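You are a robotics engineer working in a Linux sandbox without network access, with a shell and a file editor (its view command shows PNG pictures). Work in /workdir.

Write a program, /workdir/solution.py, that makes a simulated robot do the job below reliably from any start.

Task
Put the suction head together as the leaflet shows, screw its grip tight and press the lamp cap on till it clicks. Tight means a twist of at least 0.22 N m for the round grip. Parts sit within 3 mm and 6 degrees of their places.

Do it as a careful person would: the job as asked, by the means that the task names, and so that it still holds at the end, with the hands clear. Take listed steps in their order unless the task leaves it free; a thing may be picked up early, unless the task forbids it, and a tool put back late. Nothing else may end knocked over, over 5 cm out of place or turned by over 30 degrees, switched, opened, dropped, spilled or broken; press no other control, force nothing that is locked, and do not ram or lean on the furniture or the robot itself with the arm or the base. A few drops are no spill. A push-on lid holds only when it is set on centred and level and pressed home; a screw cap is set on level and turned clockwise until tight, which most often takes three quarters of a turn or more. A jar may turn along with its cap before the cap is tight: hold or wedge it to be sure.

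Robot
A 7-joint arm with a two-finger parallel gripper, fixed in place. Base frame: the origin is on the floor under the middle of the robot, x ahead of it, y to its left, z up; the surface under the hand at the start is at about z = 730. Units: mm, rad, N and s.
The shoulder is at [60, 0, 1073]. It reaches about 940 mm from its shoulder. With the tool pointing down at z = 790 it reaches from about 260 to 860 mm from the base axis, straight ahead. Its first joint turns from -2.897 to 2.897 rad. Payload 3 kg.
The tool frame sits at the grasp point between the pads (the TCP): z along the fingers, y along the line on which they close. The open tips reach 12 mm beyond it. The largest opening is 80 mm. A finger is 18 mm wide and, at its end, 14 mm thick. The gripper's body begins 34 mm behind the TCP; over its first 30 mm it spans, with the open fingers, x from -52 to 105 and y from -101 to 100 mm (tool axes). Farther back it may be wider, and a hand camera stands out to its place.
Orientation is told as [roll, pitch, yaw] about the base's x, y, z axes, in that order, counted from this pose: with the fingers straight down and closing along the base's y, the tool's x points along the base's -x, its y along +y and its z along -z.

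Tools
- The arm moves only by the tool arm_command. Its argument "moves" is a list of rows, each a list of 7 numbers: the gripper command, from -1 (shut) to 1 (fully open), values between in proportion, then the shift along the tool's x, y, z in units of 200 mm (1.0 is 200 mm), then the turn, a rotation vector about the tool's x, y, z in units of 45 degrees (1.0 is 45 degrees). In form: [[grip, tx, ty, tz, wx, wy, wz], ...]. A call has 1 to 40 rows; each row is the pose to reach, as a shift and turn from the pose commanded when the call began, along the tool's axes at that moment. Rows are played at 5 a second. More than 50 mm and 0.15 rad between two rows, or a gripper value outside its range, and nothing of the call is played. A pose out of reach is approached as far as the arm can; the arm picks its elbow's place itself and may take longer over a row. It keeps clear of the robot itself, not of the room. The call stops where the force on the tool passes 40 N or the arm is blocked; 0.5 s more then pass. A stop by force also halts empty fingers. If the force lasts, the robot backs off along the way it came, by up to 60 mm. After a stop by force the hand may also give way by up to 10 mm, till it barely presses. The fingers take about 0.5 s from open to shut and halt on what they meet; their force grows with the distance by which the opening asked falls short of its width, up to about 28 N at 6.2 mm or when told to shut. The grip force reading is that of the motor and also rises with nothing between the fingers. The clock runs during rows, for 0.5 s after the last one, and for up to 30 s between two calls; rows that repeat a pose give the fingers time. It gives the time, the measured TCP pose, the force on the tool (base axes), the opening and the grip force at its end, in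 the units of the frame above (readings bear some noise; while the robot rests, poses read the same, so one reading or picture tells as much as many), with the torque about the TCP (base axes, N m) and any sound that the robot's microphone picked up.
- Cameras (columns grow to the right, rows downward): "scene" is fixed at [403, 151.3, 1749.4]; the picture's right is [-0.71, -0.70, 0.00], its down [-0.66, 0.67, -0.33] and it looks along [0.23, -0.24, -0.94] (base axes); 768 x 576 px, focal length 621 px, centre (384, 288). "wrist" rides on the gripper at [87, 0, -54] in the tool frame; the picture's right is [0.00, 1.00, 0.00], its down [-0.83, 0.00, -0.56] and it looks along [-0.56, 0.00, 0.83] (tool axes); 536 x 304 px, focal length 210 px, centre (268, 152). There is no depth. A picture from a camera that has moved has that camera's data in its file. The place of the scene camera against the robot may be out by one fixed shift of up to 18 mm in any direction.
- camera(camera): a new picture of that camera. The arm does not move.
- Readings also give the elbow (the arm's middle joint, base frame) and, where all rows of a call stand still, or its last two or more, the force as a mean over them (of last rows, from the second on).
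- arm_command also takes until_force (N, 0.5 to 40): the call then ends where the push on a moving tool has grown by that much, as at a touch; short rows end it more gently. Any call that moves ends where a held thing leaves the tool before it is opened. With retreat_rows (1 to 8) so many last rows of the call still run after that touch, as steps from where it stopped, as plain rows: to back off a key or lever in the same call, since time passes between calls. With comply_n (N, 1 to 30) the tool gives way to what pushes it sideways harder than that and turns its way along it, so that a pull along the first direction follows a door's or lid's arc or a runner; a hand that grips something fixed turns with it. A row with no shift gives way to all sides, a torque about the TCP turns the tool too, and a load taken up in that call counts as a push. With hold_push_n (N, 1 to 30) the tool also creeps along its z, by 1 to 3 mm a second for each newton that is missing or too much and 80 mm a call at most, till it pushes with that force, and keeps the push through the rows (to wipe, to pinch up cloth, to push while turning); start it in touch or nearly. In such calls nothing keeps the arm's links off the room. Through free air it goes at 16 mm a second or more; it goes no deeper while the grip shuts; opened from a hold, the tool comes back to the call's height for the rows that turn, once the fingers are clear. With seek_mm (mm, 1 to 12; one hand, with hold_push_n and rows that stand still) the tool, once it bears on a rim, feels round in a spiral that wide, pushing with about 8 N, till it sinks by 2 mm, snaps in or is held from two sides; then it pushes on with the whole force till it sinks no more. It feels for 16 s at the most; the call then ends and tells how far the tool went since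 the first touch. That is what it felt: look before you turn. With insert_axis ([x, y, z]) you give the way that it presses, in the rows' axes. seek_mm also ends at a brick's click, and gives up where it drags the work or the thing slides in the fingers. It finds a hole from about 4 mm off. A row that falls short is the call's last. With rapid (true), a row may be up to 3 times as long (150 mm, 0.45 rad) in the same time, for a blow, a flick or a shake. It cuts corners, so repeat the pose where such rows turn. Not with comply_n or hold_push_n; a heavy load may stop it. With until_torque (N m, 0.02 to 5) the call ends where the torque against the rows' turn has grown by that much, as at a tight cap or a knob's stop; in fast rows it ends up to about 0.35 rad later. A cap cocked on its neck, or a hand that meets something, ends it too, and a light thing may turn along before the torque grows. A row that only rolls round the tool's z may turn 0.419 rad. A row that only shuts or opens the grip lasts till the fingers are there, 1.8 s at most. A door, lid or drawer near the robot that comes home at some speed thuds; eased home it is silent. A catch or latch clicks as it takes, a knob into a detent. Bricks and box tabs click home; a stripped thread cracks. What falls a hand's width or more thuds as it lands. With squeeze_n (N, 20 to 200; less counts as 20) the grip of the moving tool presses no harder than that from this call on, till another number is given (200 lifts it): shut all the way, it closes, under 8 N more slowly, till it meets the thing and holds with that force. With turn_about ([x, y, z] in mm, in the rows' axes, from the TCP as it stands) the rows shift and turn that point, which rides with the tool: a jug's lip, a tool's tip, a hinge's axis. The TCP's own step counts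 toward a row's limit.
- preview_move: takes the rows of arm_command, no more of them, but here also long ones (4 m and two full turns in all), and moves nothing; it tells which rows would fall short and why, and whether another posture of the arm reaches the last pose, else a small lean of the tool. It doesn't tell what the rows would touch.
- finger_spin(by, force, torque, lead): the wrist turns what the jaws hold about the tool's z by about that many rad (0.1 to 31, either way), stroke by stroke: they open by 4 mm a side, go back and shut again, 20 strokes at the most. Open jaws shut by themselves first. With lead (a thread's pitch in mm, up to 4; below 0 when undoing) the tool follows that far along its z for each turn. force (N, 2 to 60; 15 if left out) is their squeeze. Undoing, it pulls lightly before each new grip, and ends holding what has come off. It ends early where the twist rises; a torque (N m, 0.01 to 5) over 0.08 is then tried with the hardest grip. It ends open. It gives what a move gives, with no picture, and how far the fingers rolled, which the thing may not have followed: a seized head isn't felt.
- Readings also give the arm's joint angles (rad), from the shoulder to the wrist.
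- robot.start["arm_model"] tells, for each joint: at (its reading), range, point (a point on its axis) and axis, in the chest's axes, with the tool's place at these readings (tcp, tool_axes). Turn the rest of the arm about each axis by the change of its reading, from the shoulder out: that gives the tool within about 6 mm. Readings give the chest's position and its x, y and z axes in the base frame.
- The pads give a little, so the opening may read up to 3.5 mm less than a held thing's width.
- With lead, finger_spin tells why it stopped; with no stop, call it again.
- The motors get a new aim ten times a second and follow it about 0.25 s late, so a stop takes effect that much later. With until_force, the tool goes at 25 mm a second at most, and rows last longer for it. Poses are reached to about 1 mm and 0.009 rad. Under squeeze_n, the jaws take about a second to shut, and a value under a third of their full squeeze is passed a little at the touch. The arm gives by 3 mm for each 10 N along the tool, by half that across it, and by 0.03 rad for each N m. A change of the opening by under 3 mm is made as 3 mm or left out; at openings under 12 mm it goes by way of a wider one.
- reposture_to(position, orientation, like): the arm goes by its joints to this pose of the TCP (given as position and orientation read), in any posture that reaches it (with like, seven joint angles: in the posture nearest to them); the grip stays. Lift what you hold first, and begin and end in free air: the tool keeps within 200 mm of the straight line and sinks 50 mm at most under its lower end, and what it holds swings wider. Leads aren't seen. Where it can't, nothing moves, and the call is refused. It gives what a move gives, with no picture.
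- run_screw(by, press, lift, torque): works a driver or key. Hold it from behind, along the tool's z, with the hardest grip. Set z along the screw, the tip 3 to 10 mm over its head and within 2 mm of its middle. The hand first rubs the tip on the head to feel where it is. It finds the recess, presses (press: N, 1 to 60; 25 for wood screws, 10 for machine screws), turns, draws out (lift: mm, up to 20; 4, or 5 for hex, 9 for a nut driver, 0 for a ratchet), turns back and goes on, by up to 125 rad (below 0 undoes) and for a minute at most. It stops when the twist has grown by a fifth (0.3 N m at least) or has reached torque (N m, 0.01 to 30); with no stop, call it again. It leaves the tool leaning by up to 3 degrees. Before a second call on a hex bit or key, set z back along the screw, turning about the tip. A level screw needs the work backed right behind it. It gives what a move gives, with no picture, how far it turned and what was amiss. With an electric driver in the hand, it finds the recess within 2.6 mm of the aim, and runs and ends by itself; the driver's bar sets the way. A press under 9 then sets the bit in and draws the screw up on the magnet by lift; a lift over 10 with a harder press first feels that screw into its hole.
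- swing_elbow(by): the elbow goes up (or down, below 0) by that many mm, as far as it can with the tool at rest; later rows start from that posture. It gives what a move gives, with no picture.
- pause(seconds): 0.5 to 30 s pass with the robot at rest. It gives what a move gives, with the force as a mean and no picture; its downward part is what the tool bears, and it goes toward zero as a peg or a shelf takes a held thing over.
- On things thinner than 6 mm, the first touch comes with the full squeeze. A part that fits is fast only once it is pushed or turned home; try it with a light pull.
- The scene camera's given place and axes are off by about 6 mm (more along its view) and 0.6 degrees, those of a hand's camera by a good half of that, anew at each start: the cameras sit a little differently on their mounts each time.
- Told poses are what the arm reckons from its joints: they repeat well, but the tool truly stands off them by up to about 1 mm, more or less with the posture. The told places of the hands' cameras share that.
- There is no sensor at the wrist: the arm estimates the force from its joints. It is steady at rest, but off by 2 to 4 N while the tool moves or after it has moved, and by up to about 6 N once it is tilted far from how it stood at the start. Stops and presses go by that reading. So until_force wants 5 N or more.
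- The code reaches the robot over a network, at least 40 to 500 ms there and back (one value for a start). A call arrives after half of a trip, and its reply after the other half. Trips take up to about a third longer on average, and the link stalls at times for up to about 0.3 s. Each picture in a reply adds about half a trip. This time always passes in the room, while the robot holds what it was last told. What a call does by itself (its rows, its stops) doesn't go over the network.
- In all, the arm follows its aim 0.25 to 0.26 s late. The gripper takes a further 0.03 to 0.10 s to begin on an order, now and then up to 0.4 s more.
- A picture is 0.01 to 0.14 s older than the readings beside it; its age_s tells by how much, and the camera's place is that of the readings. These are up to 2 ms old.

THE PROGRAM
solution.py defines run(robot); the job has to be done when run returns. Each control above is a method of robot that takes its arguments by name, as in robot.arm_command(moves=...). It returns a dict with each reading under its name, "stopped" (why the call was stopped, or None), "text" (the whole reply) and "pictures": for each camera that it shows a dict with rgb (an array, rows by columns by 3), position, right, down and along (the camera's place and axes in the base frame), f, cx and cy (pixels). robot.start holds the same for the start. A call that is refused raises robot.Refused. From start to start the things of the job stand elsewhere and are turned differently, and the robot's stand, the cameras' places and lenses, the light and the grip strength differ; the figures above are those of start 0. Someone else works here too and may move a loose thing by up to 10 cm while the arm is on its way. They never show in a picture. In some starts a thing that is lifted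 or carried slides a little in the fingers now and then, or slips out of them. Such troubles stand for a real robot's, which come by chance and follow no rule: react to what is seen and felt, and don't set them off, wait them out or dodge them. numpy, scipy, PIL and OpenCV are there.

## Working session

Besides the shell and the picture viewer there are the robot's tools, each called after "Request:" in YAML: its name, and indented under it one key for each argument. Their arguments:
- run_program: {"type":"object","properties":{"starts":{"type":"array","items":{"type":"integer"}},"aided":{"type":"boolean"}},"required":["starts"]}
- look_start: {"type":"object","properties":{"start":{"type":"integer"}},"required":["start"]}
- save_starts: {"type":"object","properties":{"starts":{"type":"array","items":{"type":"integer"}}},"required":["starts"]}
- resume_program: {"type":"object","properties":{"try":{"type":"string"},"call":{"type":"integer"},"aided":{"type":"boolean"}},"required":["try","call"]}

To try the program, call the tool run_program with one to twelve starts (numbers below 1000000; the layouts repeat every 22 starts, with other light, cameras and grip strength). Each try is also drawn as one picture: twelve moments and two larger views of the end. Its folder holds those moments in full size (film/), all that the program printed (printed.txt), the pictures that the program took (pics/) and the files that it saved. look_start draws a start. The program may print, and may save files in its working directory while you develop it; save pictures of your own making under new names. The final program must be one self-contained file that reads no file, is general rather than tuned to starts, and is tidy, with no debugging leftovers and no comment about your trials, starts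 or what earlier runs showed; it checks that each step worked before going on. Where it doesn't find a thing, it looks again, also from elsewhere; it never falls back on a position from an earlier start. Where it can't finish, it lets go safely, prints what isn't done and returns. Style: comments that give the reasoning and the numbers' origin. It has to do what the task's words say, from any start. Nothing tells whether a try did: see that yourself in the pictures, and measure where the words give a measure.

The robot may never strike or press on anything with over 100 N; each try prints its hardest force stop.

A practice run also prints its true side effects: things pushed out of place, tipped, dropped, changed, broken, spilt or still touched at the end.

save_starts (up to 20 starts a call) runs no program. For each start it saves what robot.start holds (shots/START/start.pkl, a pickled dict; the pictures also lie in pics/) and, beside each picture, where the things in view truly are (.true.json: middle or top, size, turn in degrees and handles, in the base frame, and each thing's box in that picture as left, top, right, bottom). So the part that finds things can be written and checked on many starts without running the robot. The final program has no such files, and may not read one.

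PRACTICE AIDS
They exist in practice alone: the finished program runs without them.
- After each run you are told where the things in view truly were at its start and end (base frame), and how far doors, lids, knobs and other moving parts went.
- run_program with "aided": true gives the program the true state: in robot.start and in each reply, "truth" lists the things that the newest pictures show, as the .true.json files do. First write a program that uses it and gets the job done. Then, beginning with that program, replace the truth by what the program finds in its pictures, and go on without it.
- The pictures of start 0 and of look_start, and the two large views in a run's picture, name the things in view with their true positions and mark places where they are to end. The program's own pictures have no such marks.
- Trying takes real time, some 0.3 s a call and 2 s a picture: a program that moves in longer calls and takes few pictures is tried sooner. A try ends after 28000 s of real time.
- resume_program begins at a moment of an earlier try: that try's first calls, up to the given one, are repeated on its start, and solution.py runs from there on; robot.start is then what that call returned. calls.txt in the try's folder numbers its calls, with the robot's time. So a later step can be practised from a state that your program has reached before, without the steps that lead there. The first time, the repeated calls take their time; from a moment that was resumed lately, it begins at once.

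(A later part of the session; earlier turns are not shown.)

```bash
cd /workdir; cat src/10_base.py src/20_arm.py src/25_colours.py src/30_shapes.py
```

```text
import collections
import functools
import heapq
import itertools

import cv2
import numpy as np
from scipy.spatial.transform import Rotation


# ----------------------------------------------------------------------------------------------
# Poses are 4 x 4 matrices in the base frame; lengths are in mm.
# ----------------------------------------------------------------------------------------------

UP = np.array([0.0, 0.0, 1.0])
FINGERS_DOWN = np.diag([-1.0, 1.0, -1.0])      # the tool's axes at orientation [0, 0, 0]
SHOULDER = np.array([60.0, 0.0, 1073.0])
RANDOM = np.random.default_rng(0)
rad = np.radians
norm = np.linalg.norm


def pose(place=(0, 0, 0), turn=None):
    out = np.eye(4)
    out[:3, 3] = place
    if turn is not None:
        out[:3, :3] = turn
    return out


def rotation(vector):
    return Rotation.from_rotvec(vector).as_matrix()


def rotvec(matrix):
    return Rotation.from_matrix(matrix[..., :3, :3]).as_rotvec()


def about(axis, angle):
    """The turn by an angle about axis 0, 1 or 2."""
    return rotation(np.eye(3)[axis] * angle)


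def inverse(frame):
    return pose(-frame[:3, :3].T @ frame[:3, 3], frame[:3, :3].T)


def apply(frame, points):
    return np.asarray(points, float) @ frame[:3, :3].T + frame[:3, 3]


def shifted(frame, by):
    return pose(frame[:3, 3] + by, frame[:3, :3])


def at_height(frame, z):
    return pose([*frame[:2, 3], z], frame[:3, :3])


def unit(vectors):
    return vectors / np.maximum(norm(vectors, axis=-1, keepdims=True), 1e-9)


def angle_between(a, b):
    return float(np.arccos(np.clip(unit(a) @ unit(b), -1, 1)))


def swing(a, b):
    """The shortest turn that takes direction a to direction b, as a rotation vector."""
    axis = np.array([a[1] * b[2] - a[2] * b[1], a[2] * b[0] - a[0] * b[2], a[0] * b[1] - a[1] * b[0]])
    if norm(axis) < 1e-6 and np.dot(a, b) < 0:
        axis = np.cross(a, np.eye(3)[np.argmin(np.abs(a))])
    return unit(axis) * angle_between(a, b)


def heading(frame):
    return float(np.arctan2(frame[1, 0], frame[0, 0]))


def lean(frame):
    return angle_between(frame[:3, 2], UP)


def level(frame):
    """The same pose with its z axis swung upright."""
    return pose(frame[:3, 3], rotation(swing(frame[:3, 2], UP)) @ frame[:3, :3])


def wrap(angle):
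    return (angle + np.pi) % (2 * np.pi) - np.pi


def tool_turn(yaw, tilt=0.0):
    """Fingers down, turned by yaw; a positive tilt raises the camera's side of the hand."""
    return about(2, yaw) @ FINGERS_DOWN @ about(1, tilt)


def azimuth(place):
    return float(np.arctan2(place[1], place[0] - SHOULDER[0]))


def split_turn(tool):
    """A tool's turn as (swing from straight down, yaw).

    The last joint allows yaws from -119 to 209 degrees off the arm's azimuth, so the yaw is
    counted round the middle of that range: blending two of them never winds past a stop.
    """
    tip = swing(-UP, tool[:3, 2])
    flat = rotation(-tip) @ tool[:3, :3] @ FINGERS_DOWN
    middle = azimuth(tool[:3, 3]) + rad(45)
    return tip, middle + wrap(heading(flat) - middle)


def within_reach(tool):
    """A quick test ahead of the robot's own: the arm's stretch, and the last joint's range."""
    wrist = tool[:3, 3] - 207 * tool[:3, 2] - SHOULDER      # the last link is 207 long, 88 off its axis
    along = wrist @ tool[:3, 2]
    stretch = np.hypot(along, norm(wrist - along * tool[:3, 2]) - 88)
    return stretch < 705 and abs(split_turn(tool)[1] - azimuth(tool[:3, 3]) - rad(45)) < rad(150)


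# ----------------------------------------------------------------------------------------------
# The arm
# ----------------------------------------------------------------------------------------------

class Trouble(Exception):
    """A step did not work out; the text says what was seen or felt."""


class Arm:
    """Moves to absolute poses, by rows that count from the pose last commanded."""

    ROW_MM, ROW_RAD = 46.0, 0.135               # a little under a row's limits of 50 mm, 0.15 rad
    FULL = 80.0                                 # the largest opening

    def __init__(self, robot):
        self.robot = robot
        self.read(robot.start)
        self.aim = self.pose.copy()
        self.opening = self.FULL

    def read(self, reply):
        self.reply = reply
        turn = Rotation.from_euler('xyz', reply['orientation']).as_matrix() @ FINGERS_DOWN
        self.pose = pose(reply['position'], turn)
        self.force = np.array(reply['force'], float)
        self.width = reply['grip_width']
        return reply

    def path(self, start, goals, step):
        """Poses one row apart through all goals; each corner is repeated so it is not cut."""
        out = []
        for goal in goals:
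            (tip0, yaw0), (tip1, yaw1) = split_turn(start), split_turn(goal)
            shift = goal[:3, 3] - start[:3, 3]
            count = int(np.ceil(max(norm(shift) / step, 1e-6,
                                    np.hypot(norm(tip1 - tip0), yaw1 - yaw0) / self.ROW_RAD)))
            for k in np.arange(1, count + 1) / count:
                turn = rotation(tip0 + k * (tip1 - tip0)) @ tool_turn(yaw0 + k * (yaw1 - yaw0))
                out.append(pose(start[:3, 3] + k * shift, turn))
            out.append(goal)
            start = goal
        return out

    def rows(self, poses):
        grip = 2 * np.clip(self.opening, 0, self.FULL) / self.FULL - 1
        steps = [inverse(self.aim) @ p for p in poses]
        return [[float(v) for v in (grip, *s[:3, 3] / 200, *rotvec(s) / rad(45))] for s in steps]

    def play(self, poses, **options):
        """Plays the poses; returns why the arm stopped short, or None."""
        while poses:
            # A call has 40 rows at most, and a rotation vector is unambiguous under half a turn.
            turned = [norm(rotvec(inverse(self.aim) @ p)) > 2.8 for p in poses[:40]]
            count = turned.index(True) if any(turned) else len(turned)
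            reply = self.read(self.robot.arm_command(moves=self.rows(poses[:count]), **options))
            self.aim, poses = poses[count - 1], poses[count:]
            miss = inverse(self.aim) @ self.pose
            short = norm(miss[:3, 3]) > 5 or norm(rotvec(miss)) > 0.04
            if reply['stopped'] or short or 'commanded pose is now' in reply['text']:
                self.aim = self.pose.copy()     # the robot then counts from where it stands
                return reply['stopped'] or 'the arm fell short'
        return None

    def move(self, *goals, step=ROW_MM, **options):
        return self.play(self.path(self.aim, goals, step), **options)

    def go(self, *goals, step=ROW_MM):
        """A move through free air, which has to arrive."""
        stopped = self.move(*goals, step=step)
        if stopped:
            raise Trouble(stopped)

    def reaches(self, *goals):
        """Asks the robot whether it can get through these poses from where it stands."""
        poses = self.path(self.aim, goals, step=150)
        stride = len(poses) // 20 + 1
        reply = self.robot.preview_move(moves=self.rows(poses[::-stride][::-1]))
        dbg('   preview', reply['text'][:200]) if reply.get('would fall short') else None
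        return not reply.get('would fall short')

    def arrive(self, goal):
        """Moves there, then takes out the millimetre or so by which the arm misses its aim."""
        self.go(goal)
        for _ in range(3):
            miss = inverse(self.pose) @ goal
            if norm(miss[:3, 3]) < 0.15 and norm(rotvec(miss)) < 0.002:
                break
            self.go(self.aim @ miss)

    def slide(self, by, **options):
        """A straight move from the present aim, which keeps the corrections made by arrive."""
        return self.move(shifted(self.aim, by), **options)

    def set_jaws(self, opening, **options):
        self.opening = opening
        return self.play([self.aim] * 2, **options)

    def picture(self, camera):
        return self.robot.camera(camera=camera)['pictures'][camera]


# ----------------------------------------------------------------------------------------------
# Colours. Pictures are first scaled so that the board reads BOARD_RGB, which takes out the
# camera's cast. A colour is then one or more spans of ln(G/R), ln(B/G) and ln(brightness).
# ----------------------------------------------------------------------------------------------

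BOARD_RGB = np.array([62.0, 84.0, 90.0])
ANY = (-9, 9)
NEUTRAL = (-0.09, 0.14), (-0.15, 0.1)
COLOURS = dict(
    white=[(*NEUTRAL, (3.7, 9))],
    grey=[(*NEUTRAL, (3.8, 9))],
    dark=[(*NEUTRAL, (0, 4.35))],
    ribs=[(*NEUTRAL, (0, 4.7))],
    metal=[(*NEUTRAL, ANY)],
    red=[((-9, -0.42), (-0.28, 0.2), ANY)],
    blue=[((0.25, 9), (0.19, 9), ANY)],
    yellow=[((-0.26, 0.1), (-9, -0.52), ANY)],
    orange=[((-0.8, -0.28), (-9, -0.5), ANY)],
    # Glossy parts also mirror the wood under them, and they go pale in the lamp's glare.
    green=[((0.53, 9), (-9, -0.1), ANY), ((0.1, 9), (-9, -0.31), ANY), ((0.1, 9), (-9, -0.06), (4.7, 9))],
    copper=[((-0.8, -0.32), (-0.8, -0.2), ANY), ((-0.8, -0.1), (-0.9, -0.4), (5.0, 9))],
    board=[((0.16, 0.42), (-0.06, 0.18), ANY)],
    table=[((-0.3, -0.08), (-0.46, -0.2), ANY), ((0.3, 0.55), (-0.34, -0.14), ANY)])    # wood, mat
COLOUR = {name: index for index, name in enumerate(COLOURS)}
GREYS = slice(0, 5)
SOFTNESS = 0.05, 0.05, 0.2                      # about twice the grain of each measure


def colour_scores(image):
    """For each colour and pixel: from 1, well inside the colour's spans, to -1, well outside."""
    image = np.maximum(image, 0) + 5            # the 5 calms the grain of dark pixels
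    logs = np.log(image)
    measures = logs[..., 1] - logs[..., 0], logs[..., 2] - logs[..., 1], np.log(image.mean(-1))

    def depth_in(spans):
        return np.min([np.minimum(m - low, high - m) / soft
                       for m, (low, high), soft in zip(measures, spans, SOFTNESS)], 0)

    scores = np.array([np.max([depth_in(spans) for spans in choices], 0)
                       for choices in COLOURS.values()], np.float32).clip(-1, 1)
    scores[COLOUR['metal']] = scores[COLOUR['metal']].clip(-0.3, 1)     # it mirrors anything
    return scores


# ----------------------------------------------------------------------------------------------
# Shapes: every thing is a few rods and boxes in its own frame, with the origin under its middle.
# ----------------------------------------------------------------------------------------------

def spread(low, high, gap):
    """Middles of equal steps of about that gap, and the step's length."""
    count = max(1, int(round((high - low) / gap)))
    return low + (np.arange(count) + 0.5) * (high - low) / count, (high - low) / count


def slab(origin, rays, low, high):
    """Where rays enter and leave the space between two planes, as multiples of the rays."""
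    rays = np.where(np.abs(rays) < 1e-9, 1e-9, rays)
    a, b = (low - origin) / rays, (high - origin) / rays
    return np.minimum(a, b), np.maximum(a, b)


class Rod:
    """An upright cylinder. One of no height is a mark on a face, such as a hole's mouth."""

    def __init__(self, radius, z0, z1, colour, x=0.0, top=None):
        self.radius, self.colour, self.top = radius, colour, top or colour
        self.flat = z1 == z0
        z0, z1 = (z0 - 0.1, z1 + 0.1) if self.flat else (z0, z1)
        self.axis = np.array([x, 0.0, 0.0])
        self.low, self.high = np.array([x - radius, -radius, z0]), np.array([x + radius, radius, z1])

    def ring(self, count):
        angles = (np.arange(count) + 0.5) * 2 * np.pi / count
        return np.stack([np.cos(angles), np.sin(angles), 0 * angles], 1)

    def corners(self):
        return np.vstack([self.axis + self.radius * self.ring(16) + z * UP
                          for z in (self.low[2], self.high[2])])

    def faces(self, gap):
        """Yields (points, normals, area for each point, colour)."""
        out = self.ring(max(6, int(2 * np.pi * self.radius / gap)))
        heights, step = spread(self.low[2], self.high[2], gap)
        for z in [] if self.flat else heights:
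            yield (self.axis + self.radius * out + z * UP, out,
                   2 * np.pi * self.radius * step / len(out), self.colour)
        radii, step = spread(0, self.radius, gap)
        for r in radii:
            out = self.ring(max(3, int(2 * np.pi * r / gap)))
            for z, side, colour in ((self.low[2], -1, self.colour), (self.high[2], 1, self.top)):
                yield (self.axis + r * out + z * UP, 0 * out + side * UP,
                       2 * np.pi * r * step / len(out), colour)

    def edges(self, eye, gap):
        """Yields (points, tangents) of the rims and of the outline as seen from the eye."""
        out = self.ring(max(8, int(2 * np.pi * self.radius / gap)))
        for z in [(self.low[2] + self.high[2]) / 2] if self.flat else [self.low[2], self.high[2]]:
            yield self.axis + self.radius * out + z * UP, np.cross(UP, out)
        away = eye[:2] - self.axis[:2]
        if not self.flat and norm(away) > 1.5 * self.radius:
            heights = spread(self.low[2], self.high[2], gap)[0][:, None] * UP
            for side in (1, -1):
                angle = np.arctan2(away[1], away[0]) + side * np.arccos(self.radius / norm(away))
                foot = self.axis + self.radius * np.array([np.cos(angle), np.sin(angle), 0])
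                yield foot + heights, 0 * heights + UP

    def distance(self, points):
        out = np.stack([norm(points[..., :2] - self.axis[:2], axis=-1) - self.radius,
                        np.maximum(self.low[2] - points[..., 2], points[..., 2] - self.high[2])], -1)
        return norm(np.maximum(out, 0), axis=-1) + np.minimum(out.max(-1), 0)

    def crossing(self, origin, rays):
        enter, leave = slab(origin[2], rays[:, 2], self.low[2], self.high[2])
        o, d = origin[:2] - self.axis[:2], rays[:, :2]
        a, b = (d * d).sum(1) + 1e-12, d @ o
        root = np.sqrt(np.maximum(b * b - a * (o @ o - self.radius ** 2), 0))
        return np.maximum(enter, (-b - root) / a), np.minimum(leave, (-b + root) / a)


class Box:
    """A box given by its spans along x, y and z. One of no height is a mark on a face."""

    def __init__(self, xs, ys, zs, colour):
        self.colour = colour
        self.flat = zs[0] == zs[1]
        spans = np.sort([xs, ys, np.add(zs, (-0.1, 0.1)) if self.flat else zs], axis=1).astype(float)
        self.low, self.high = spans[:, 0], spans[:, 1]

    def corners(self):
        return np.array(list(itertools.product(*zip(self.low, self.high))))

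    def grid(self, gap, fixed):
        """Points over the axes that are not fixed, and the measure that each stands for."""
        spans = [([fixed[k]], 1) if k in fixed else spread(self.low[k], self.high[k], gap)
                 for k in range(3)]
        points = np.stack(np.meshgrid(*[s[0] for s in spans]), -1).reshape(-1, 3)
        return points, np.prod([s[1] for s in spans])

    def faces(self, gap):
        for k in [2] if self.flat else range(3):
            for side, bound in ((-1, self.low), (1, self.high)):
                points, area = self.grid(gap, {k: bound[k]})
                yield points, 0 * points + side * np.eye(3)[k], area, self.colour

    def edges(self, eye, gap):
        for k in range(2 if self.flat else 3):
            i, j = [n for n in range(3) if n != k]
            bounds = [(self.low[n], self.high[n]) for n in (i, j)]
            if self.flat:
                bounds[1] = [np.mean(bounds[1])]
            for a, b in itertools.product(*bounds):
                points = self.grid(gap, {i: a, j: b})[0]
                yield points, 0 * points + np.eye(3)[k]

    def distance(self, points):
        out = np.maximum(self.low - points, points - self.high)
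        return norm(np.maximum(out, 0), axis=-1) + np.minimum(out.max(-1), 0)

    def crossing(self, origin, rays):
        enter, leave = slab(origin, rays, self.low, self.high)
        return enter.max(1), leave.min(1)


class Shape:
    def __init__(self, *solids):
        self.solids = solids
        self.corners = np.vstack([s.corners() for s in solids])
        self.low, self.high = self.corners.min(0), self.corners.max(0)
        self.middle, self.reach = (self.low + self.high) / 2, norm(self.high - self.low) / 2
        self.round = all(isinstance(s, Rod) for s in solids)
        self.colours = {s.colour for s in solids}
        self.skins = {}

    def skin(self, gap):
        """Points on the outer surface with their normals, areas and colours."""
        if gap not in self.skins:
            rows = [(p, n, np.full(len(p), a), np.full(len(p), COLOUR[c]))
                    for s in self.solids for p, n, a, c in s.faces(gap)]
            points, normals, areas, colours = (np.concatenate(r) for r in zip(*rows))
            outer = self.distance(points + 0.05 * normals) > 0
            self.skins[gap] = points[outer], normals[outer], areas[outer], colours[outer]
        return self.skins[gap]

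    def crust(self):
        """Points all over the surface and close together on the edges, to test for clashes."""
        rims = [points for solid in self.solids for points, _ in solid.edges(solid.low + 99 * UP, 3)]
        return np.vstack([self.skin(7 + self.reach // 60)[0], *rims])

    def distance(self, points):
        return np.min([s.distance(points) for s in self.solids], axis=0)

    def hides(self, eye, points):
        """Which points have a solid between them and the eye (both in the shape's frame)."""
        rays = points - eye
        slack = 0.8 / norm(rays, axis=1)        # a point on the surface does not hide itself
        hidden = np.zeros(len(points), bool)
        for solid in self.solids:
            if not solid.flat:
                enter, leave = solid.crossing(eye, rays)
                hidden |= np.minimum(leave, 1) - np.maximum(enter, 0) > slack
        return hidden

    def edges(self, eye, gap):
        """The edges that show from the eye: points and tangents."""
        rows = [edge for solid in self.solids for edge in solid.edges(eye, gap)]
        points, tangents = (np.vstack(r) for r in zip(*rows))
        shown = ~self.hides(eye, points)
        return points[shown], tangents[shown]


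class Thing:
    """A shape at a place."""

    def __init__(self, shape, frame, kind=None):
        self.shape, self.frame, self.kind = shape, frame, kind

    def at(self, frame):
        return Thing(self.shape, frame, self.kind)

    @property
    def middle(self):
        return apply(self.frame, self.shape.middle)

    @property
    def top(self):
        return apply(self.frame, self.shape.corners)[:, 2].max()

    @property
    def bottom(self):
        return apply(self.frame, self.shape.corners)[:, 2].min()


def hidden(eye, points, things):
    """Which points lie behind one of the things, as seen from the eye."""
    out = np.zeros(len(points), bool)
    rays = unit(points - eye)
    for thing in things:
        if (norm(np.cross(rays, thing.middle - eye), axis=1) < thing.shape.reach).any():
            back = inverse(thing.frame)
            out |= thing.shape.hides(apply(back, eye), apply(back, points))
    return out
```

```bash
cd /workdir; cat src/35_models.py src/40_fit.py
```

```text
# ----------------------------------------------------------------------------------------------
# The kit, measured in the hand camera's pictures
# ----------------------------------------------------------------------------------------------

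TABLE_Z, BOARD_Z = 730.0, 738.0

# The chassis: x runs from the cup's end to the cells' end, z counts from the board.
DECK, LEDGE, POST_TOP = 32.0, 24.0, 110.0
CUP_X, MOUNT_X, POST_X, PANEL_X = -87.0, -41.0, -13.0, 118.0
CELL_XS = [8.0 + 21.0 * k for k in range(5)]
PEG_X = 75.0

SHAPES = dict(
    chassis=Shape(
        Box((-145, 145), (-55, 55), (0, 7), 'dark'),
        Box((-126, 126), (-33, 33), (7, LEDGE), 'grey'),
        Box((-112, 112), (-25, 25), (LEDGE, DECK), 'grey'),
        Rod(4, DECK, POST_TOP, 'metal', x=POST_X),
        Rod(21.4, DECK, DECK, 'dark', x=CUP_X), Rod(19.4, DECK, DECK, 'dark', x=MOUNT_X),
        *[Rod(9.3, DECK, DECK, 'dark', x=x) for x in CELL_XS],
        *[Box((s * 113.7, s * 122.4), (-29.5, 29.5), (LEDGE, LEDGE), 'dark') for s in (1, -1)]),
    cover=Shape(
        Box((-111.5, 111.5), (-29, 29), (0, 68), 'grey'),
        Rod(3, 68, 75, 'grey', x=PEG_X), Rod(4.6, 68, 68, 'dark', x=POST_X + 0.7),
        *[Box((x - 1.5, x + 1.5), (-16, 16), (68, 68), 'dark') for x in range(-98, -57, 8)]),
    panel=Shape(Box((-3.7, 3.7), (-29, 29), (0, 85), 'orange')),
    cup=Shape(Rod(21, 0, 42, 'blue'), Rod(18, 42, 42, 'blue')),
    mount=Shape(Rod(19, 0, 28, 'red'), Rod(15.5, 28, 28, 'red')),
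    impeller=Shape(Rod(20, 0, 13, 'yellow'), *[Rod(r, 13, 13, 'yellow') for r in (3.3, 18.3)]),
    bar=Shape(Box((-56, 56), (-13.3, 13.3), (0, 13), 'dark'),
              Box((-48.5, 48.5), (-4.2, 4.2), (13, 13), 'copper')),
    cell=Shape(Rod(9, 0, 63.8, 'green'), Rod(3.8, 63.8, 65, 'grey')),
    cap=Shape(Rod(7.7, 0, 13, 'green')),
    grip=Shape(Rod(20.5, 0, 5, 'orange'), Rod(16, 5, 47, 'ribs'), Rod(18.2, 47, 52, 'grey')),
    filter=Shape(Rod(16.4, 0, 44.5, 'white'), Rod(17.5, 44.5, 55, 'dark')),
    motor=Shape(Rod(14.9, 0, 38, 'metal', top='grey'), Rod(2.8, 38, 56, 'metal')))


# The loose parts, in the order in which they are looked for (large and plain ones first): how
# many there are, and the colour that gives each away.
KIT = dict(cover=(1, 'grey'), panel=(2, 'orange'), cup=(1, 'blue'), mount=(1, 'red'),
           impeller=(1, 'yellow'), bar=(1, 'copper'), cell=(5, 'green'), cap=(1, 'green'),
           grip=(1, 'orange'), filter=(1, 'white'), motor=(1, 'grey'))

# What is fixed on and round the board, in the frame that the chassis has at the start.
BOARD_MIDDLE, BOARD_HALF = np.array([0.0, 20.0]), np.array([420.0, 160.0])
WORK_LOW, WORK_HIGH = np.array([-560.0, -370.0]), np.array([540.0, 330.0])     # where parts may be
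FIXTURES = dict(
    rack=(Shape(Box((-112, 112), (-15, 15), (0, 16), 'white')), pose([286, 20, 0])),
    stand=(Shape(Box((-41, 41), (-36, 36), (0, 14), 'white')), pose([-240, 112.5, 0])),
    label=(Shape(Box((-56, 56), (-12, 12), (-1, 0), 'white')), pose([0, -128, 0])))
PANEL_SLOTS = [(-270, 112.5, 0), (-210, 112.5, 0)]                             # in the stand
# The leaflet leans back by 32 degrees on a foot behind the board; its place along the board varies.
LEAFLET = Shape(Box((-215, 215), (0, 322), (-30, 0), 'white')), pose([0, 206, -8], about(0, rad(59)))
LEAFLET_FOOT = Shape(Box((-218, 218), (0, 200), (0, 3), 'grey')), pose([0, 206, -8])


# Where the jaws may take each part: the span of its height, and the turns (degrees) of the line
# of closing from the part's y axis, each with the width that the jaws then meet.
HOLDS = dict(
    cup=((2, 42), {0: 42}), mount=((2, 28), {0: 38}), motor=((2, 38), {0: 30}),
    filter=((44.5, 55), {0: 35}), impeller=((0, 13), {0: 40}), cell=((2, 63.5), {0: 18}),
    grip=((8, 52), {0: 36}), cap=((0, 13), {0: 16}), bar=((0, 13), {0: 27, 180: 27}),
    cover=((40, 68), {0: 58, 180: 58}), panel=((45, 80), {90: 8, 270: 8, 0: 58, 180: 58}))

# The leaflet's steps: the part, its place along the chassis, the height of its foot when it is
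# home and when it first meets its seat, and the part that it goes into, if not the chassis.
Step = collections.namedtuple('Step', 'kind x home mouth host', defaults=[None])
STEPS = [Step('mount', MOUNT_X, 14, DECK), Step('cup', CUP_X, 14, DECK),
         Step('motor', MOUNT_X, 17, 42, 'mount'), Step('filter', CUP_X, 17, 56, 'cup'),
         Step('impeller', MOUNT_X, 55, 73, 'motor'),
         *[Step('cell', x, 14, DECK) for x in CELL_XS], Step('bar', CELL_XS[2], 70, 79),
         Step('panel', -PANEL_X, 7, LEDGE), Step('panel', PANEL_X, 7, LEDGE),
         Step('cover', 0, LEDGE, 92), Step('grip', POST_X, 92, POST_TOP),
         Step('cap', PEG_X, 92, 99, 'cover')]

# The hand in the tool frame: its palm widens in steps toward the wrist; beside it are a plug's
# box and, on a stalk, the camera, which sits at EYE and looks along GAZE.
PALM = [Box((-x, x), (-102, 102), zs, 'white')
        for x, zs in ((19.5, (-34, -44)), (22, (-44, -54)), (27, (-54, -88)), (33, (-88, -107)))]
PALM += [Rod(48, -260, -107, 'white'), Box((-52, -20), (-18, 18), (-44, -80), 'dark'),
         Box((66, 105), (-22, 22), (-34, -76), 'dark'), Box((52, 75), (-15, 15), (-56, -85), 'dark'),
         Box((25, 52), (-15, 15), (-72, -98), 'dark')]
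EYE, GAZE = np.array([87.0, 0.0, -54.0]), np.array([-0.562, 0.0, 0.827])
PAD_HALF, PAD_BACK, PAD_TIP = 9.0, -5.0, 12.0


@functools.lru_cache
def hand(opening):
    return Shape(*fingers(opening).solids, *PALM)


def fingers(opening):
    """Both cranked fingers in the tool frame: pad, two steps of the crank, and root."""
    steps = [(PAD_HALF, 0, 14, PAD_BACK, PAD_TIP), (10, 7, 21, -13, -5),
             (11, 12, 28, -24, -13), (12, 4, 28, -36, -24)]
    return Shape(*[Box((-x, x), (s * (opening / 2 + y0), s * (opening / 2 + y1)), (z0, z1), 'dark')
                   for x, y0, y1, z0, z1 in steps for s in (1, -1)])


# ----------------------------------------------------------------------------------------------
# Pictures, and the exact fit of a shape to their edges
# ----------------------------------------------------------------------------------------------

class View:
    """A picture with its camera. The mount's error is a small pose in the camera's own axes."""

    def __init__(self, picture, mount=np.eye(4), hand=None, gain=1.0):
        axes = np.stack([picture['right'], picture['down'], picture['along']], 1)
        self.told = pose(picture['position'], Rotation.from_matrix(axes).as_matrix())
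        self.frame = self.told @ mount
        self.focal = picture['f']
        self.centre = np.array([picture['cx'], picture['cy']]) - 0.5
        self.image = cv2.GaussianBlur((picture['rgb'] * gain).astype(np.float32), (0, 0), 0.7)
        self.size = np.array(self.image.shape[1::-1])
        self.hand = hand                        # the fingers, which show in the hand camera

    def colours(self):
        return colour_scores(self.image)

    @property
    def eye(self):
        return self.frame[:3, 3]

    def project(self, points):
        local = (points - self.eye) @ self.frame[:3, :3]
        return self.centre + self.focal * local[..., :2] / np.maximum(local[..., 2:], 1.0)

    def rays(self, pixels):
        flat = (pixels - self.centre) / self.focal
        return np.concatenate([flat, np.ones_like(flat[..., :1])], -1) @ self.frame[:3, :3].T

    def shows(self, pixels, border=0):
        return ((pixels >= border) & (pixels <= self.size - 1 - border)).all(-1)

    def sample(self, pixels):
        if not len(pixels):
            return np.zeros(pixels.shape[:2] + (3,))
        pixels = pixels.astype(np.float32)
        return cv2.remap(self.image, pixels[..., 0], pixels[..., 1], cv2.INTER_CUBIC,
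                         borderMode=cv2.BORDER_REPLICATE)

    def sees(self, points, things):
        """Which points are in the picture, and neither behind a thing nor behind the fingers."""
        seen = self.shows(self.project(points), 3)
        seen[seen] = ~hidden(self.eye, points[seen], [*things, self.hand] if self.hand else things)
        return seen

    def shows_well(self, thing, others):
        corners = apply(thing.frame, thing.shape.corners)
        return norm(thing.middle - self.eye) < 330 and self.sees(corners, others).mean() > 0.75


class EdgeMatch:
    """The edges of a thing in one view, each matched to the nearest clear edge of the picture."""

    def __init__(self, view, thing, others, search):
        depth = max(norm(thing.middle - view.eye), 60)
        gap = max(2.5 * depth / view.focal, thing.shape.reach / 40)
        points, tangents = thing.shape.edges(apply(inverse(thing.frame), view.eye), gap)
        points, tangents = apply(thing.frame, points), tangents @ thing.frame[:3, :3].T
        pixels = view.project(points)
        along = view.project(points + 0.1 * tangents) - pixels
        keep = view.sees(points, others) & (norm(along, axis=1) > 0.02 * view.focal / depth)
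        self.points, pixels, along = points[keep], pixels[keep], unit(along[keep])
        across = along[:, ::-1] * [1, -1]
        # How far an edge moves across itself in the picture for each mm that its point moves.
        local = (self.points - view.eye) @ view.frame[:3, :3]
        inward = -(across * local[:, :2]).sum(1, keepdims=True) / local[:, 2:]
        self.slope = np.hstack([across, inward]) * view.focal / local[:, 2:] @ view.frame[:3, :3].T
        # The change of colour over one pixel, in quarter-pixel steps across each edge.
        steps = np.arange(-search - 0.75, search + 0.76, 0.25)
        line = pixels[:, None] + steps[:, None] * across[:, None]
        colours = sum(view.sample(line + k * along[:, None]) for k in (-1, 0, 1)) / 3
        change, steps = norm(colours[:, 4:] - colours[:, :-4], axis=2), steps[3:-3]
        left, here, right = change[:, :-2], change[:, 1:-1], change[:, 2:]
        peaks = here * ((here >= left) & (here > right))
        pick = np.arange(len(pixels)), (np.sqrt(peaks) * np.exp(-(steps / search) ** 2)).argmax(1)
        bend = np.minimum(left[pick] - 2 * here[pick] + right[pick], -1e-6)
        between = np.clip((left[pick] - right[pick]) / bend / 2, -0.5, 0.5)
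        self.offset, self.strength, self.profile = steps[pick[1]] + 0.25 * between, peaks[pick], here

    def weights(self, scale):
        """Faint edges (grain gives up to 3 grey levels a pixel) and far ones count for little."""
        return np.clip((self.strength - 2.5) / 5, 0, 1) / (1 + (self.offset / scale) ** 2) ** 2

    def rows(self, pivot):
        """The offsets' change with a shift of the thing and with its turn about the pivot."""
        return np.hstack([self.slope, np.cross(self.points - pivot, self.slope)])


def nudged(frame, steps, pivot):
    """The frame after a shift and a turn about the pivot (six numbers), or after each of many."""
    turns = rotation(steps[..., 3:])
    out = np.tile(np.eye(4), steps.shape[:-1] + (1, 1))
    out[..., :3, :3] = turns @ frame[:3, :3]
    out[..., :3, 3] = pivot + turns @ (frame[:3, 3] - pivot) + steps[..., :3]
    return out


def best_of(score, spread, rounds, count):
    """Random search for six numbers round zero, narrowing on the best eighth of each round."""
    centre = np.zeros(6)
    for _ in range(rounds):
        tries = centre + spread * RANDOM.normal(size=(count, 6)) * (np.arange(count) > 0)[:, None]
        best = tries[np.argsort(-score(tries))[:count // 8]]
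        centre, spread = best.mean(0), 0.3 * spread + 0.7 * best.std(0)
    return centre


def fit_edges(thing, views, others, slack, axes=np.eye(3), pivot=None, wide=0):
    """Moves a thing onto its edges in the views.

    slack: how far it may plausibly be from where it is now, as three shifts (mm) along the
    axes and three turns (degrees) about them, through the pivot. Zero holds it fast.
    wide: first search so many pixels for the pose that has most edges, not the nearest ones.
    """
    pivot = thing.middle if pivot is None else pivot
    basis = np.kron(np.eye(2), axes) * np.r_[slack[:3], rad(slack[3:])]
    moved, amount = thing, np.zeros(6)
    for search in [wide, wide] * bool(wide) + [2.5, 2, 1.5, 1.5]:
        matches = [EdgeMatch(view, moved, others, search) for view in views]
        rows = np.vstack([m.rows(pivot + (basis @ amount)[:3]) for m in matches]) @ basis
        if search == wide:
            profiles = np.sqrt(np.minimum(np.vstack([m.profile for m in matches]), 20))

            def score(tries):
                at = (4 * (tries @ rows.T + search) + 0.5).clip(0, 8 * search).astype(int)
                return profiles[np.arange(len(rows)), at].sum(1) - ((amount + tries) ** 2).sum(1)

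            amount = amount + best_of(score, 1.0, rounds=7, count=400)
        else:
            offsets = np.concatenate([m.offset for m in matches])
            weighted = rows.T * np.concatenate([m.weights(0.7 * search) for m in matches])
            amount = amount + np.linalg.solve(weighted @ rows + np.eye(6), weighted @ offsets - amount)
        moved = thing.at(nudged(thing.frame, basis @ amount, pivot))
    return moved


def edge_support(thing, views, others):
    """For each edge point that should show, from 0 to 1: whether the pictures have it there."""
    return np.concatenate([EdgeMatch(view, thing, others, 1.5).weights(1.2) for view in views])


def agreement(thing, views, others):
    """The share of its edges that the pictures have: 0.55 to 0.9 when right, about 0.2 by chance."""
    support = edge_support(thing, views, others)
    return support.sum() / (len(support) + 3)
```

```bash
cd /workdir; cat src/50_find.py src/60_plan.py
```

```text
# ----------------------------------------------------------------------------------------------
# Finding things: a pose is good where the shape's skin falls on its own colours in every view.
# ----------------------------------------------------------------------------------------------

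def silhouette(view, thing, rim):
    mask = np.zeros(view.size[::-1], np.uint8)
    for solid in thing.shape.solids:
        corners = view.project(apply(thing.frame, solid.corners()))
        outline = cv2.convexHull(corners.clip(-2e4, 2e4).round().astype(np.int32))
        cv2.fillConvexPoly(mask, outline, 1)
        cv2.polylines(mask, [outline], True, 1, rim)
    return mask > 0


class Evidence:
    """The colours of some views, without what the fingers and the known things explain."""

    def __init__(self, views, known):
        self.views, self.known = views, []
        self.maps = [view.colours.copy() for view in views]
        for view, scores in zip(views, self.maps):
            # The floor and the walls are grey too, so greys count only over the table.
            table = (scores[[COLOUR['board'], COLOUR['table']]].max(0) > 0).astype(np.uint8)
            table = cv2.findNonZero(cv2.erode(table, np.ones((7, 7))))
            if table is not None:
                scores[GREYS] *= cv2.fillConvexPoly(np.zeros_like(scores[0]), cv2.convexHull(table), 1)
            scores[:, silhouette(view, view.hand, 7)] = 0
        for thing in known:
            self.explain(thing)

    def explain(self, thing):
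        """Blanks a thing out; in front of a grey one, other colours still tell of something else."""
        self.known.append(thing)
        plain = thing.kind != 'leaflet' and all(COLOUR[c] < GREYS.stop for c in thing.shape.colours)
        for view, scores in zip(self.views, self.maps):
            mask = silhouette(view, thing, 3)
            scores[:, mask] = np.maximum(scores[:, mask], 0) * plain
            scores[GREYS, mask] = 0

    def score(self, shape, frames, coarse=1):
        """For each frame: the skin's pixels on its colours less those off them, and all its pixels."""
        points, normals, areas, colours = shape.skin(coarse * max(3, round(shape.reach / 8)))
        points, frames = (points - shape.middle).astype(np.float32), frames @ pose(shape.middle)
        total, seen = np.zeros(len(frames)), np.zeros(len(frames))
        for view, scores in zip(self.views, self.maps):
            local = (inverse(view.frame) @ frames).astype(np.float32)
            near = view.shows(view.project(frames[:, :3, 3]), -view.focal * shape.reach / 100)
            near &= norm(local[:, :3, 3], axis=1) < 650     # farther off, a cell is under 6 pixels wide
            turns, shifts = local[near, :3, :3], local[near, :3, 3]
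            x, y, depth = (turns[:, k] @ points.T + shifts[:, k:k + 1] for k in range(3))
            eyes = -np.einsum('nij,ni->nj', turns, shifts)
            facing = (eyes @ normals.T - (normals * points).sum(1)) / norm(eyes, axis=1, keepdims=True)
            column, row = ((view.focal * v / np.maximum(depth, 1) + c + 0.5).astype(int)
                           for v, c in zip((x, y), view.centre))
            inside = (column > 0) & (column < view.size[0]) & (row > 0) & (row < view.size[1])
            pixels = inside * np.maximum(facing, 0) * areas * (view.focal / np.maximum(depth, 60)) ** 2
            votes = pixels * scores[colours, row * inside, column * inside]
            total[near] += votes.sum(1)
            seen[near] += np.abs(votes).sum(1)
        return total, seen

    def settle(self, thing, spread, rounds=4, count=60):
        """Random search round a pose; spread: three shifts (mm) and three turns (degrees)."""
        step = best_of(lambda steps: self.score(thing.shape, nudged(thing.frame, steps, thing.middle))[0],
                       np.r_[spread[:3], rad(spread[3:])], rounds, count)
        return thing.at(nudged(thing.frame, step, thing.middle))

    def rays_on(self, colour, count):
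        """Eyes and directions of rays through unexplained pixels of a colour, picked at random."""
        eyes, rays = [], []
        for view, scores in zip(self.views, self.maps):
            patches = cv2.erode((scores[colour] > 0.3).astype(np.uint8), np.ones((3, 3)))
            pixels = np.argwhere(patches)[:, ::-1].astype(float)
            eyes.append(np.tile(view.eye, (len(pixels), 1)))
            rays.append(view.rays(pixels))
        eyes, rays = np.vstack(eyes), np.vstack(rays)
        downward = np.flatnonzero(rays[:, 2] < -0.3)
        pick = RANDOM.choice(downward, count) if len(downward) else downward
        return eyes[pick], rays[pick]


class Bench:
    """The board with its fixtures, and the table under it."""

    def __init__(self, frame):
        self.frame = frame
        self.fixtures = [Thing(shape, frame @ place, kind) for kind, (shape, place) in FIXTURES.items()]

    def add_leaflet(self, views):
        shape, place = LEAFLET
        slides = [self.frame @ pose([u, 0, 0]) for u in range(-200, 300, 4)]
        totals = Evidence(views, []).score(shape, np.array(slides) @ place)[0]
        slide = slides[totals.argmax()]
        self.fixtures += [Thing(shape, slide @ place, 'leaflet'),
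                          Thing(LEAFLET_FOOT[0], slide @ LEAFLET_FOOT[1], 'foot')]

    def local(self, points):
        return apply(inverse(self.frame), points)

    def beyond_board(self, points):
        return (np.abs(self.local(points)[..., :2] - BOARD_MIDDLE) - BOARD_HALF).max(-1)

    def floor(self, points):
        return self.frame[2, 3] + np.where(self.beyond_board(points) > 0, TABLE_Z - BOARD_Z, 0)

    def within(self, points):
        flat = self.local(points)[..., :2]
        return ((flat > WORK_LOW) & (flat < WORK_HIGH)).all(-1)

    def resting(self, thing):
        """The thing laid flat on the side that is most nearly down, on the board or the table."""
        turn = thing.frame[:3, :3]
        up = turn[2].copy()
        if thing.shape.round:
            up *= [0, 0, 1] if abs(up[2]) > 0.7 else [1, 1, 0]
        else:
            up *= np.abs(up) == np.abs(up).max()
        flat = thing.at(nudged(thing.frame, np.r_[0, 0, 0, swing(turn @ up, UP)], thing.middle))
        return flat.at(shifted(flat.frame, (self.floor(flat.middle) - flat.bottom) * UP))


def guesses(kind, side, evidence, bench, count=6000):
    """Poses at rest on one side, each putting a point of the skin on a pixel of its colour."""
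    shape, key = SHAPES[kind], COLOUR[KIT[kind][1]]
    points, normals, _, colours = shape.skin(3.0)
    points, normals = points[colours == key] @ side.T, normals[colours == key] @ side.T
    eyes, rays = evidence.rays_on(key, count)
    spins = rotation(RANDOM.uniform(0, 2 * np.pi, (count, 1)) * UP)[:len(eyes)]
    tries = RANDOM.integers(len(points), size=(len(eyes), 4))       # take one that faces the eye
    facing = -np.einsum('nij,nkj,ni->nk', spins, normals[tries], rays)
    offsets = np.einsum('nij,nj->ni', spins, points[tries[np.arange(len(eyes)), facing.argmax(1)]])
    frames = np.tile(np.eye(4), (len(eyes), 1, 1))
    frames[:, :3, :3] = spins @ side
    floor, lift = BOARD_Z, -(shape.corners @ side[2]).min()
    for _ in range(2):
        reach = (floor + lift + offsets[:, 2] - eyes[:, 2]) / rays[:, 2]
        frames[:, :3, 3] = eyes + reach[:, None] * rays - offsets
        floor = bench.floor((frames @ [*shape.middle, 1])[:, :3])
    return frames[bench.within(frames[:, :3, 3])]


def rough_places(kind, evidence, bench, near, radius, hints):
    """The few best places by colour for each side that may be down, best first, with their scores."""
    shape = SHAPES[kind]
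    found = [Thing(shape, frame, kind) for frame in hints]
    for side in [np.eye(3), about(1, np.pi / 2), about(0, np.pi)] + [about(0, np.pi / 2)] * (not shape.round):
        frames = guesses(kind, side, evidence, bench)
        middles = (frames @ [*shape.middle, 1])[:, :3]
        close = np.flatnonzero(norm(middles[:, :2] - near[:2], axis=1) < radius)
        close = close[np.argsort(-evidence.score(shape, frames[close], coarse=3)[0])[:500]]
        frames, middles = frames[close], middles[close]
        totals = evidence.score(shape, frames)[0]
        for _ in range(3 if shape.round else 6):
            if np.any(totals > -np.inf):
                best = totals.argmax()
                found.append(evidence.settle(Thing(shape, frames[best], kind), (3, 3, 0.3, 0, 0, 8)))
                axes = [2] if shape.round else [0, 1]
                alike = (np.abs((frames * frames[best])[:, :3, axes].sum(1)) > 0.9).all(1)
                totals[alike & (norm(middles - middles[best], axis=1) < 15)] = -np.inf
    totals, seen = evidence.score(shape, np.reshape([thing.frame for thing in found], (-1, 4, 4)))
    return [(totals[n], found[n]) for n in np.argsort(-totals) if totals[n] > 0.3 * seen[n] > 0]


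def pin_down(roughs, evidence, bench):
    """The exact pose of a part from rough ones: either end first, flat or leaning on something.

    Edges that are there count for a pose and missing ones against it; colours count a little.
    Parts are set out upright and flat, so any other pose has to fit better to be believed.
    """
    def rated(thing, slack):
        thing = fit_edges(thing, evidence.views, evidence.known, slack, wide=5)
        value = ((edge_support(thing, evidence.views, evidence.known) - 0.3).sum()
                 + evidence.score(thing.shape, thing.frame[None])[0][0] / 25)
        return value + 0.1 * abs(value) * (lean(thing.frame) < rad(45)), thing

    ways = [bench.resting(rough) for rough in roughs]
    ways += [way.at(nudged(way.frame, np.r_[0, 0, 0, np.pi * way.frame[:3, 0]], way.middle))
             for way in ways if way.frame[2, 2] < -0.5]
    ways += [way.at(nudged(way.frame, np.r_[0, 0, 0, np.pi * UP], way.middle)) for way in ways
             if not way.shape.round or abs(way.frame[2, 2]) < 0.5]
    ways = sorted((rated(way, (2, 2, 0.5, 0, 0, 4)) for way in ways), key=lambda way: -way[0])
    for _, way in ways[:2]:
        way = evidence.settle(way, (3, 3, 3, 10, 10, 3))
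        for _ in range(2):
            value, way = rated(way, (2, 2, 2, 8, 8, 3))
        if angle_between(way.frame[:3, 2], bench.resting(way).frame[:3, 2]) > rad(4):
            ways.append((value - 0.15 * abs(value), way))
    dbg('   ways', ways[0][1].kind, [(round(np.degrees(lean(w.frame))),round(m)) for m,w in ways])
    return max(ways, key=lambda way: way[0])[1]


def find(kind, evidence, bench, near=np.zeros(2), radius=np.inf, hints=(), least=0.35):
    """The best place for a part of that kind among what is unexplained, or None."""
    places = rough_places(kind, evidence, bench, near, radius, hints)
    for _ in range(3):
        if not places:
            break
        total, first = places[0]
        here = [item for item in places if norm((item[1].middle - first.middle)[:2]) < first.shape.reach]
        places = [item for item in places if not any(item is other for other in here)]
        sides = {tuple(np.round(thing.frame[2, :3] if not thing.shape.round else thing.frame[2, 2:3])): thing
                 for score, thing in here[::-1] if score > 0.6 * total}
        thing = pin_down(sides.values(), evidence, bench)
        dbg('  find', kind, thing, total, agreement(thing, evidence.views, evidence.known))
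        if agreement(thing, evidence.views, evidence.known) > least:
            return thing
    return None


def find_board(picture):
    """The board's pose in the scene camera's picture, good to 30 mm, or None."""
    view = View(picture)
    xs, ys = np.meshgrid(np.arange(-200, 1200, 4.0), np.arange(-1000, 1200, 4.0))
    pixels = view.project(np.stack([xs, ys, 0 * xs + BOARD_Z], -1))
    teal = (colour_scores(view.sample(pixels))[COLOUR['board']] > -0.2) & view.shows(pixels)
    teal = cv2.morphologyEx(teal.astype(np.uint8), cv2.MORPH_OPEN, np.ones((5, 5)))
    _, labels, stats, _ = cv2.connectedComponentsWithStats(teal)
    teal = (teal > 0) & (stats[labels, cv2.CC_STAT_AREA] > 300)     # the arm may cut it in pieces
    if not teal.any():
        return None
    middle, size, angle = cv2.minAreaRect(np.stack([xs[teal], ys[teal]], 1).astype(np.float32))
    turn = about(2, rad(angle + 90 * (size[0] < size[1])))
    if turn[:2, 1] @ middle < 0:                # its y axis points away from the robot
        turn = turn @ about(2, np.pi)
    dbg('board', middle, size, angle)
    whole = np.abs(np.sort(size)[::-1] - 2 * BOARD_HALF).max() < 100
    return pose([*middle, BOARD_Z], turn) @ pose([*-BOARD_MIDDLE, 0]) if whole else None


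def white_balance(image):
    """The gains that bring the board in this picture to BOARD_RGB."""
    return BOARD_RGB / np.median(image[colour_scores(image)[COLOUR['board']] > -0.5], 0)


def calibrate(chassis, views):
    """Finds the chassis and the error of the hand camera's mount together, from several sides."""
    # Each view by itself sees the chassis shifted by the mount's error, which turns with the hand.
    rough = Evidence(views, []).settle(chassis, (15, 15, 0, 0, 0, 1), rounds=6, count=80)
    alone = [fit_edges(rough, [view], [], (6, 6, 4, 0, 0, 1), wide=14).frame for view in views]
    rows = np.vstack([np.hstack([np.eye(3), -view.frame[:3, :3]]) for view in views])
    seen = np.concatenate([frame[:3, 3] for frame in alone]) - np.tile([0, 0, BOARD_Z], len(views))
    step = np.linalg.solve(rows.T @ rows + np.diag([0, 0, 10, 0.01, 0.01, 0.01]), rows.T @ seen)
    chassis.frame, mount = pose(step[:3] + BOARD_Z * UP, alone[0][:3, :3]), pose(step[3:])
    firmness = np.diag(np.r_[[1e-3] * 3, 1e9, 1e9, 1, [1e-2] * 3, [1e3] * 3])   # the chassis is level
    for search in (3, 3, 2, 2, 1.5, 1.5):
        normal, right = firmness.copy(), np.zeros(12)
        for view in views:
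            view.frame = view.told @ mount
            match = EdgeMatch(view, chassis, [], search)
            own = -match.rows(view.eye) @ np.kron(np.eye(2), view.frame[:3, :3])
            rows = np.hstack([match.rows(chassis.middle), own])
            weighted = rows.T * match.weights(0.7 * search)
            normal, right = normal + weighted @ rows, right + weighted @ match.offset
        step = np.linalg.solve(normal, right)
        chassis.frame = nudged(chassis.frame, step[:6], chassis.middle)
        mount = mount @ pose(step[6:9], rotation(step[9:]))
    for view in views:
        view.frame = view.told @ mount
    return mount


# ----------------------------------------------------------------------------------------------
# Planning: where the hand can take a part and set it down without touching anything else
# ----------------------------------------------------------------------------------------------

# in_part: the tool's pose in the part's frame; pitch: its tilt from the part's axis.
Grasp = collections.namedtuple('Grasp', 'cost in_part width pitch')


class Room:
    """Everything that is in the hand's way."""

    def __init__(self, bench, things):
        self.bench = bench
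        points = np.vstack([apply(thing.frame, thing.shape.crust) for thing in things])
        self.points = points[np.argsort(points[:, 2])]
        self.heights = self.points[:, 2].copy()

    def gap(self, tool, opening):
        """The least distance from the hand to a thing, up to 15; above the board 1 mm counts as 5."""
        shape = hand(round(opening))
        corners = apply(tool, shape.corners)
        corner = corners[corners[:, 2] < BOARD_Z + 5]
        floors = np.where(self.bench.beyond_board(corner) < 12, 0, TABLE_Z - BOARD_Z)
        gap = min(15, 5 * (corner[:, 2] - floors - self.bench.frame[2, 3]).min(initial=3))
        # The points are sorted by height, and those well under the hand need no test.
        local = apply(inverse(tool), self.points[np.searchsorted(self.heights, corners[:, 2].min() - 15):])
        x, y, z = local.T.copy()
        for solids in shape.solids[:8], shape.solids[8:12], shape.solids[12:]:
            low, high = np.min([s.low for s in solids], 0) - gap, np.max([s.high for s in solids], 0) + gap
            near = local[(x > low[0]) & (x < high[0]) & (y > low[1]) & (y < high[1]) & (z > low[2]) & (z < high[2])]
            if len(near) and gap > 0:
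                gap = min(gap, *(solid.distance(near).min() for solid in solids))
        return gap


def awkwardness(tool):
    """A cost for the hand's attitude: upright, with the last joint near its middle, is best."""
    tip, yaw = split_turn(tool)
    twist = abs(yaw - azimuth(tool[:3, 3]) - rad(30))
    return 3 * norm(tip) + 8 * abs(tool[2, 1]) + 0.3 * twist + 3 * max(0, twist - rad(125))


@functools.lru_cache(maxsize=None)
def ways_to_hold(kind, pitch):
    """A list of (cost, height on the part's axis, how far toward the tips that point lies)."""
    (low, high), _ = HOLDS[kind]
    axis, out = np.arange(low, high, 0.5), []
    for depth in (0,) if abs(pitch) < rad(27) else (0, 4, 7, 9, 10.5):
        for height in np.arange(high + 4.5, max(low, high - 22), -2):
            x, z = (axis - height) * np.sin(pitch), depth - (axis - height) * np.cos(pitch)
            touch = 0.5 * ((np.abs(x) < PAD_HALF) & (z > PAD_BACK) & (z < PAD_TIP)).sum()
            if touch >= min(7, (high - low) / 2):           # a shorter line of touch lets it swivel
                out.append((50 / touch + abs(high - 7 - height) / 15, height, depth))
    return out


def grasps(part):
    """All grasps of a part as it stands or lies, with the hand at most 52 degrees off upright."""
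    turn = part.frame[:3, :3]
    widths = HOLDS[part.kind][1]
    if part.shape.round:                        # any turn will do; start with the jaws level
        first = np.degrees(np.arctan2(turn[2, 1], turn[2, 0]))
        widths = {first + spin: widths[0] for spin in range(0, 360, 15)}
    out = []
    for spin, width in widths.items():
        axes = {pitch: tool_turn(rad(spin), pitch) for pitch in rad(np.arange(-180, 180, 7.5))}
        pitches = [p for p, a in axes.items() if turn[2] @ a[:, 2] < -np.cos(rad(53))]
        if abs(turn[2] @ axes[0][:, 1]) < np.sin(rad(26)):
            for pitch in pitches:
                for cost, height, depth in ways_to_hold(part.kind, pitch):
                    in_part = pose(height * UP - depth * axes[pitch][:, 2], axes[pitch])
                    out.append(Grasp(cost + width / 30, in_part, width, pitch))
    return out


def spins(kind):
    """The turns about its own axis that leave a part as good as it was."""
    count = 24 if SHAPES[kind].round else 1 if kind == 'cover' else 2
    return [pose(turn=about(2, 2 * np.pi * k / count)) for k in range(count)]


def set_downs(kind, place, in_part, width, room):
    """The clear poses of the tool that put a held part at a place, as (cost, tool), best first."""
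    tools = [tool for tool in (place @ spin @ in_part for spin in spins(kind)) if within_reach(tool)]
    gaps = [room.gap(tool, width + RELEASE) for tool in tools]
    rated = [(awkwardness(tool) + 4 / gap, tool) for tool, gap in zip(tools, gaps) if gap > 1.4]
    return sorted(rated, key=lambda item: item[0])


RELEASE = 9.0                                   # the jaws open by this much to let go


def best_grasps(part, room, onward):
    """Yields (grasp, opening) for clear grasps in reach, best first.

    onward gives the cost of setting the part down from a grasp, or None if that can't be done.
    Costs only grow as the slower tests are made, so a heap gives the best one early.
    """
    own = Room(room.bench, [part])
    heap = [(grasp.cost + 3 * abs(grasp.pitch), n, 0, grasp, 0) for n, grasp in enumerate(grasps(part))]
    heapq.heapify(heap)
    while heap:
        cost, n, tests, grasp, opening = heapq.heappop(heap)
        tool, extra = part.frame @ grasp.in_part, None
        if tests == 0:
            extra = awkwardness(tool) if within_reach(tool) else None
        elif tests == 1:
            extra = onward(grasp)
        elif tests == 2:
            for spare in (18, 9):               # a narrow opening fits between close neighbours
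                opening = min(grasp.width + spare, Arm.FULL)
                gap = min(room.gap(tool, opening), 3 * own.gap(tool, opening))
                if gap > 2 + spare / 6:
                    extra = 8 / gap - 8 / 15 + (18 - spare) / 18
                    break
        else:
            yield grasp, opening
        if extra is not None:
            heapq.heappush(heap, (cost + extra, n, tests + 1, grasp, opening))
```

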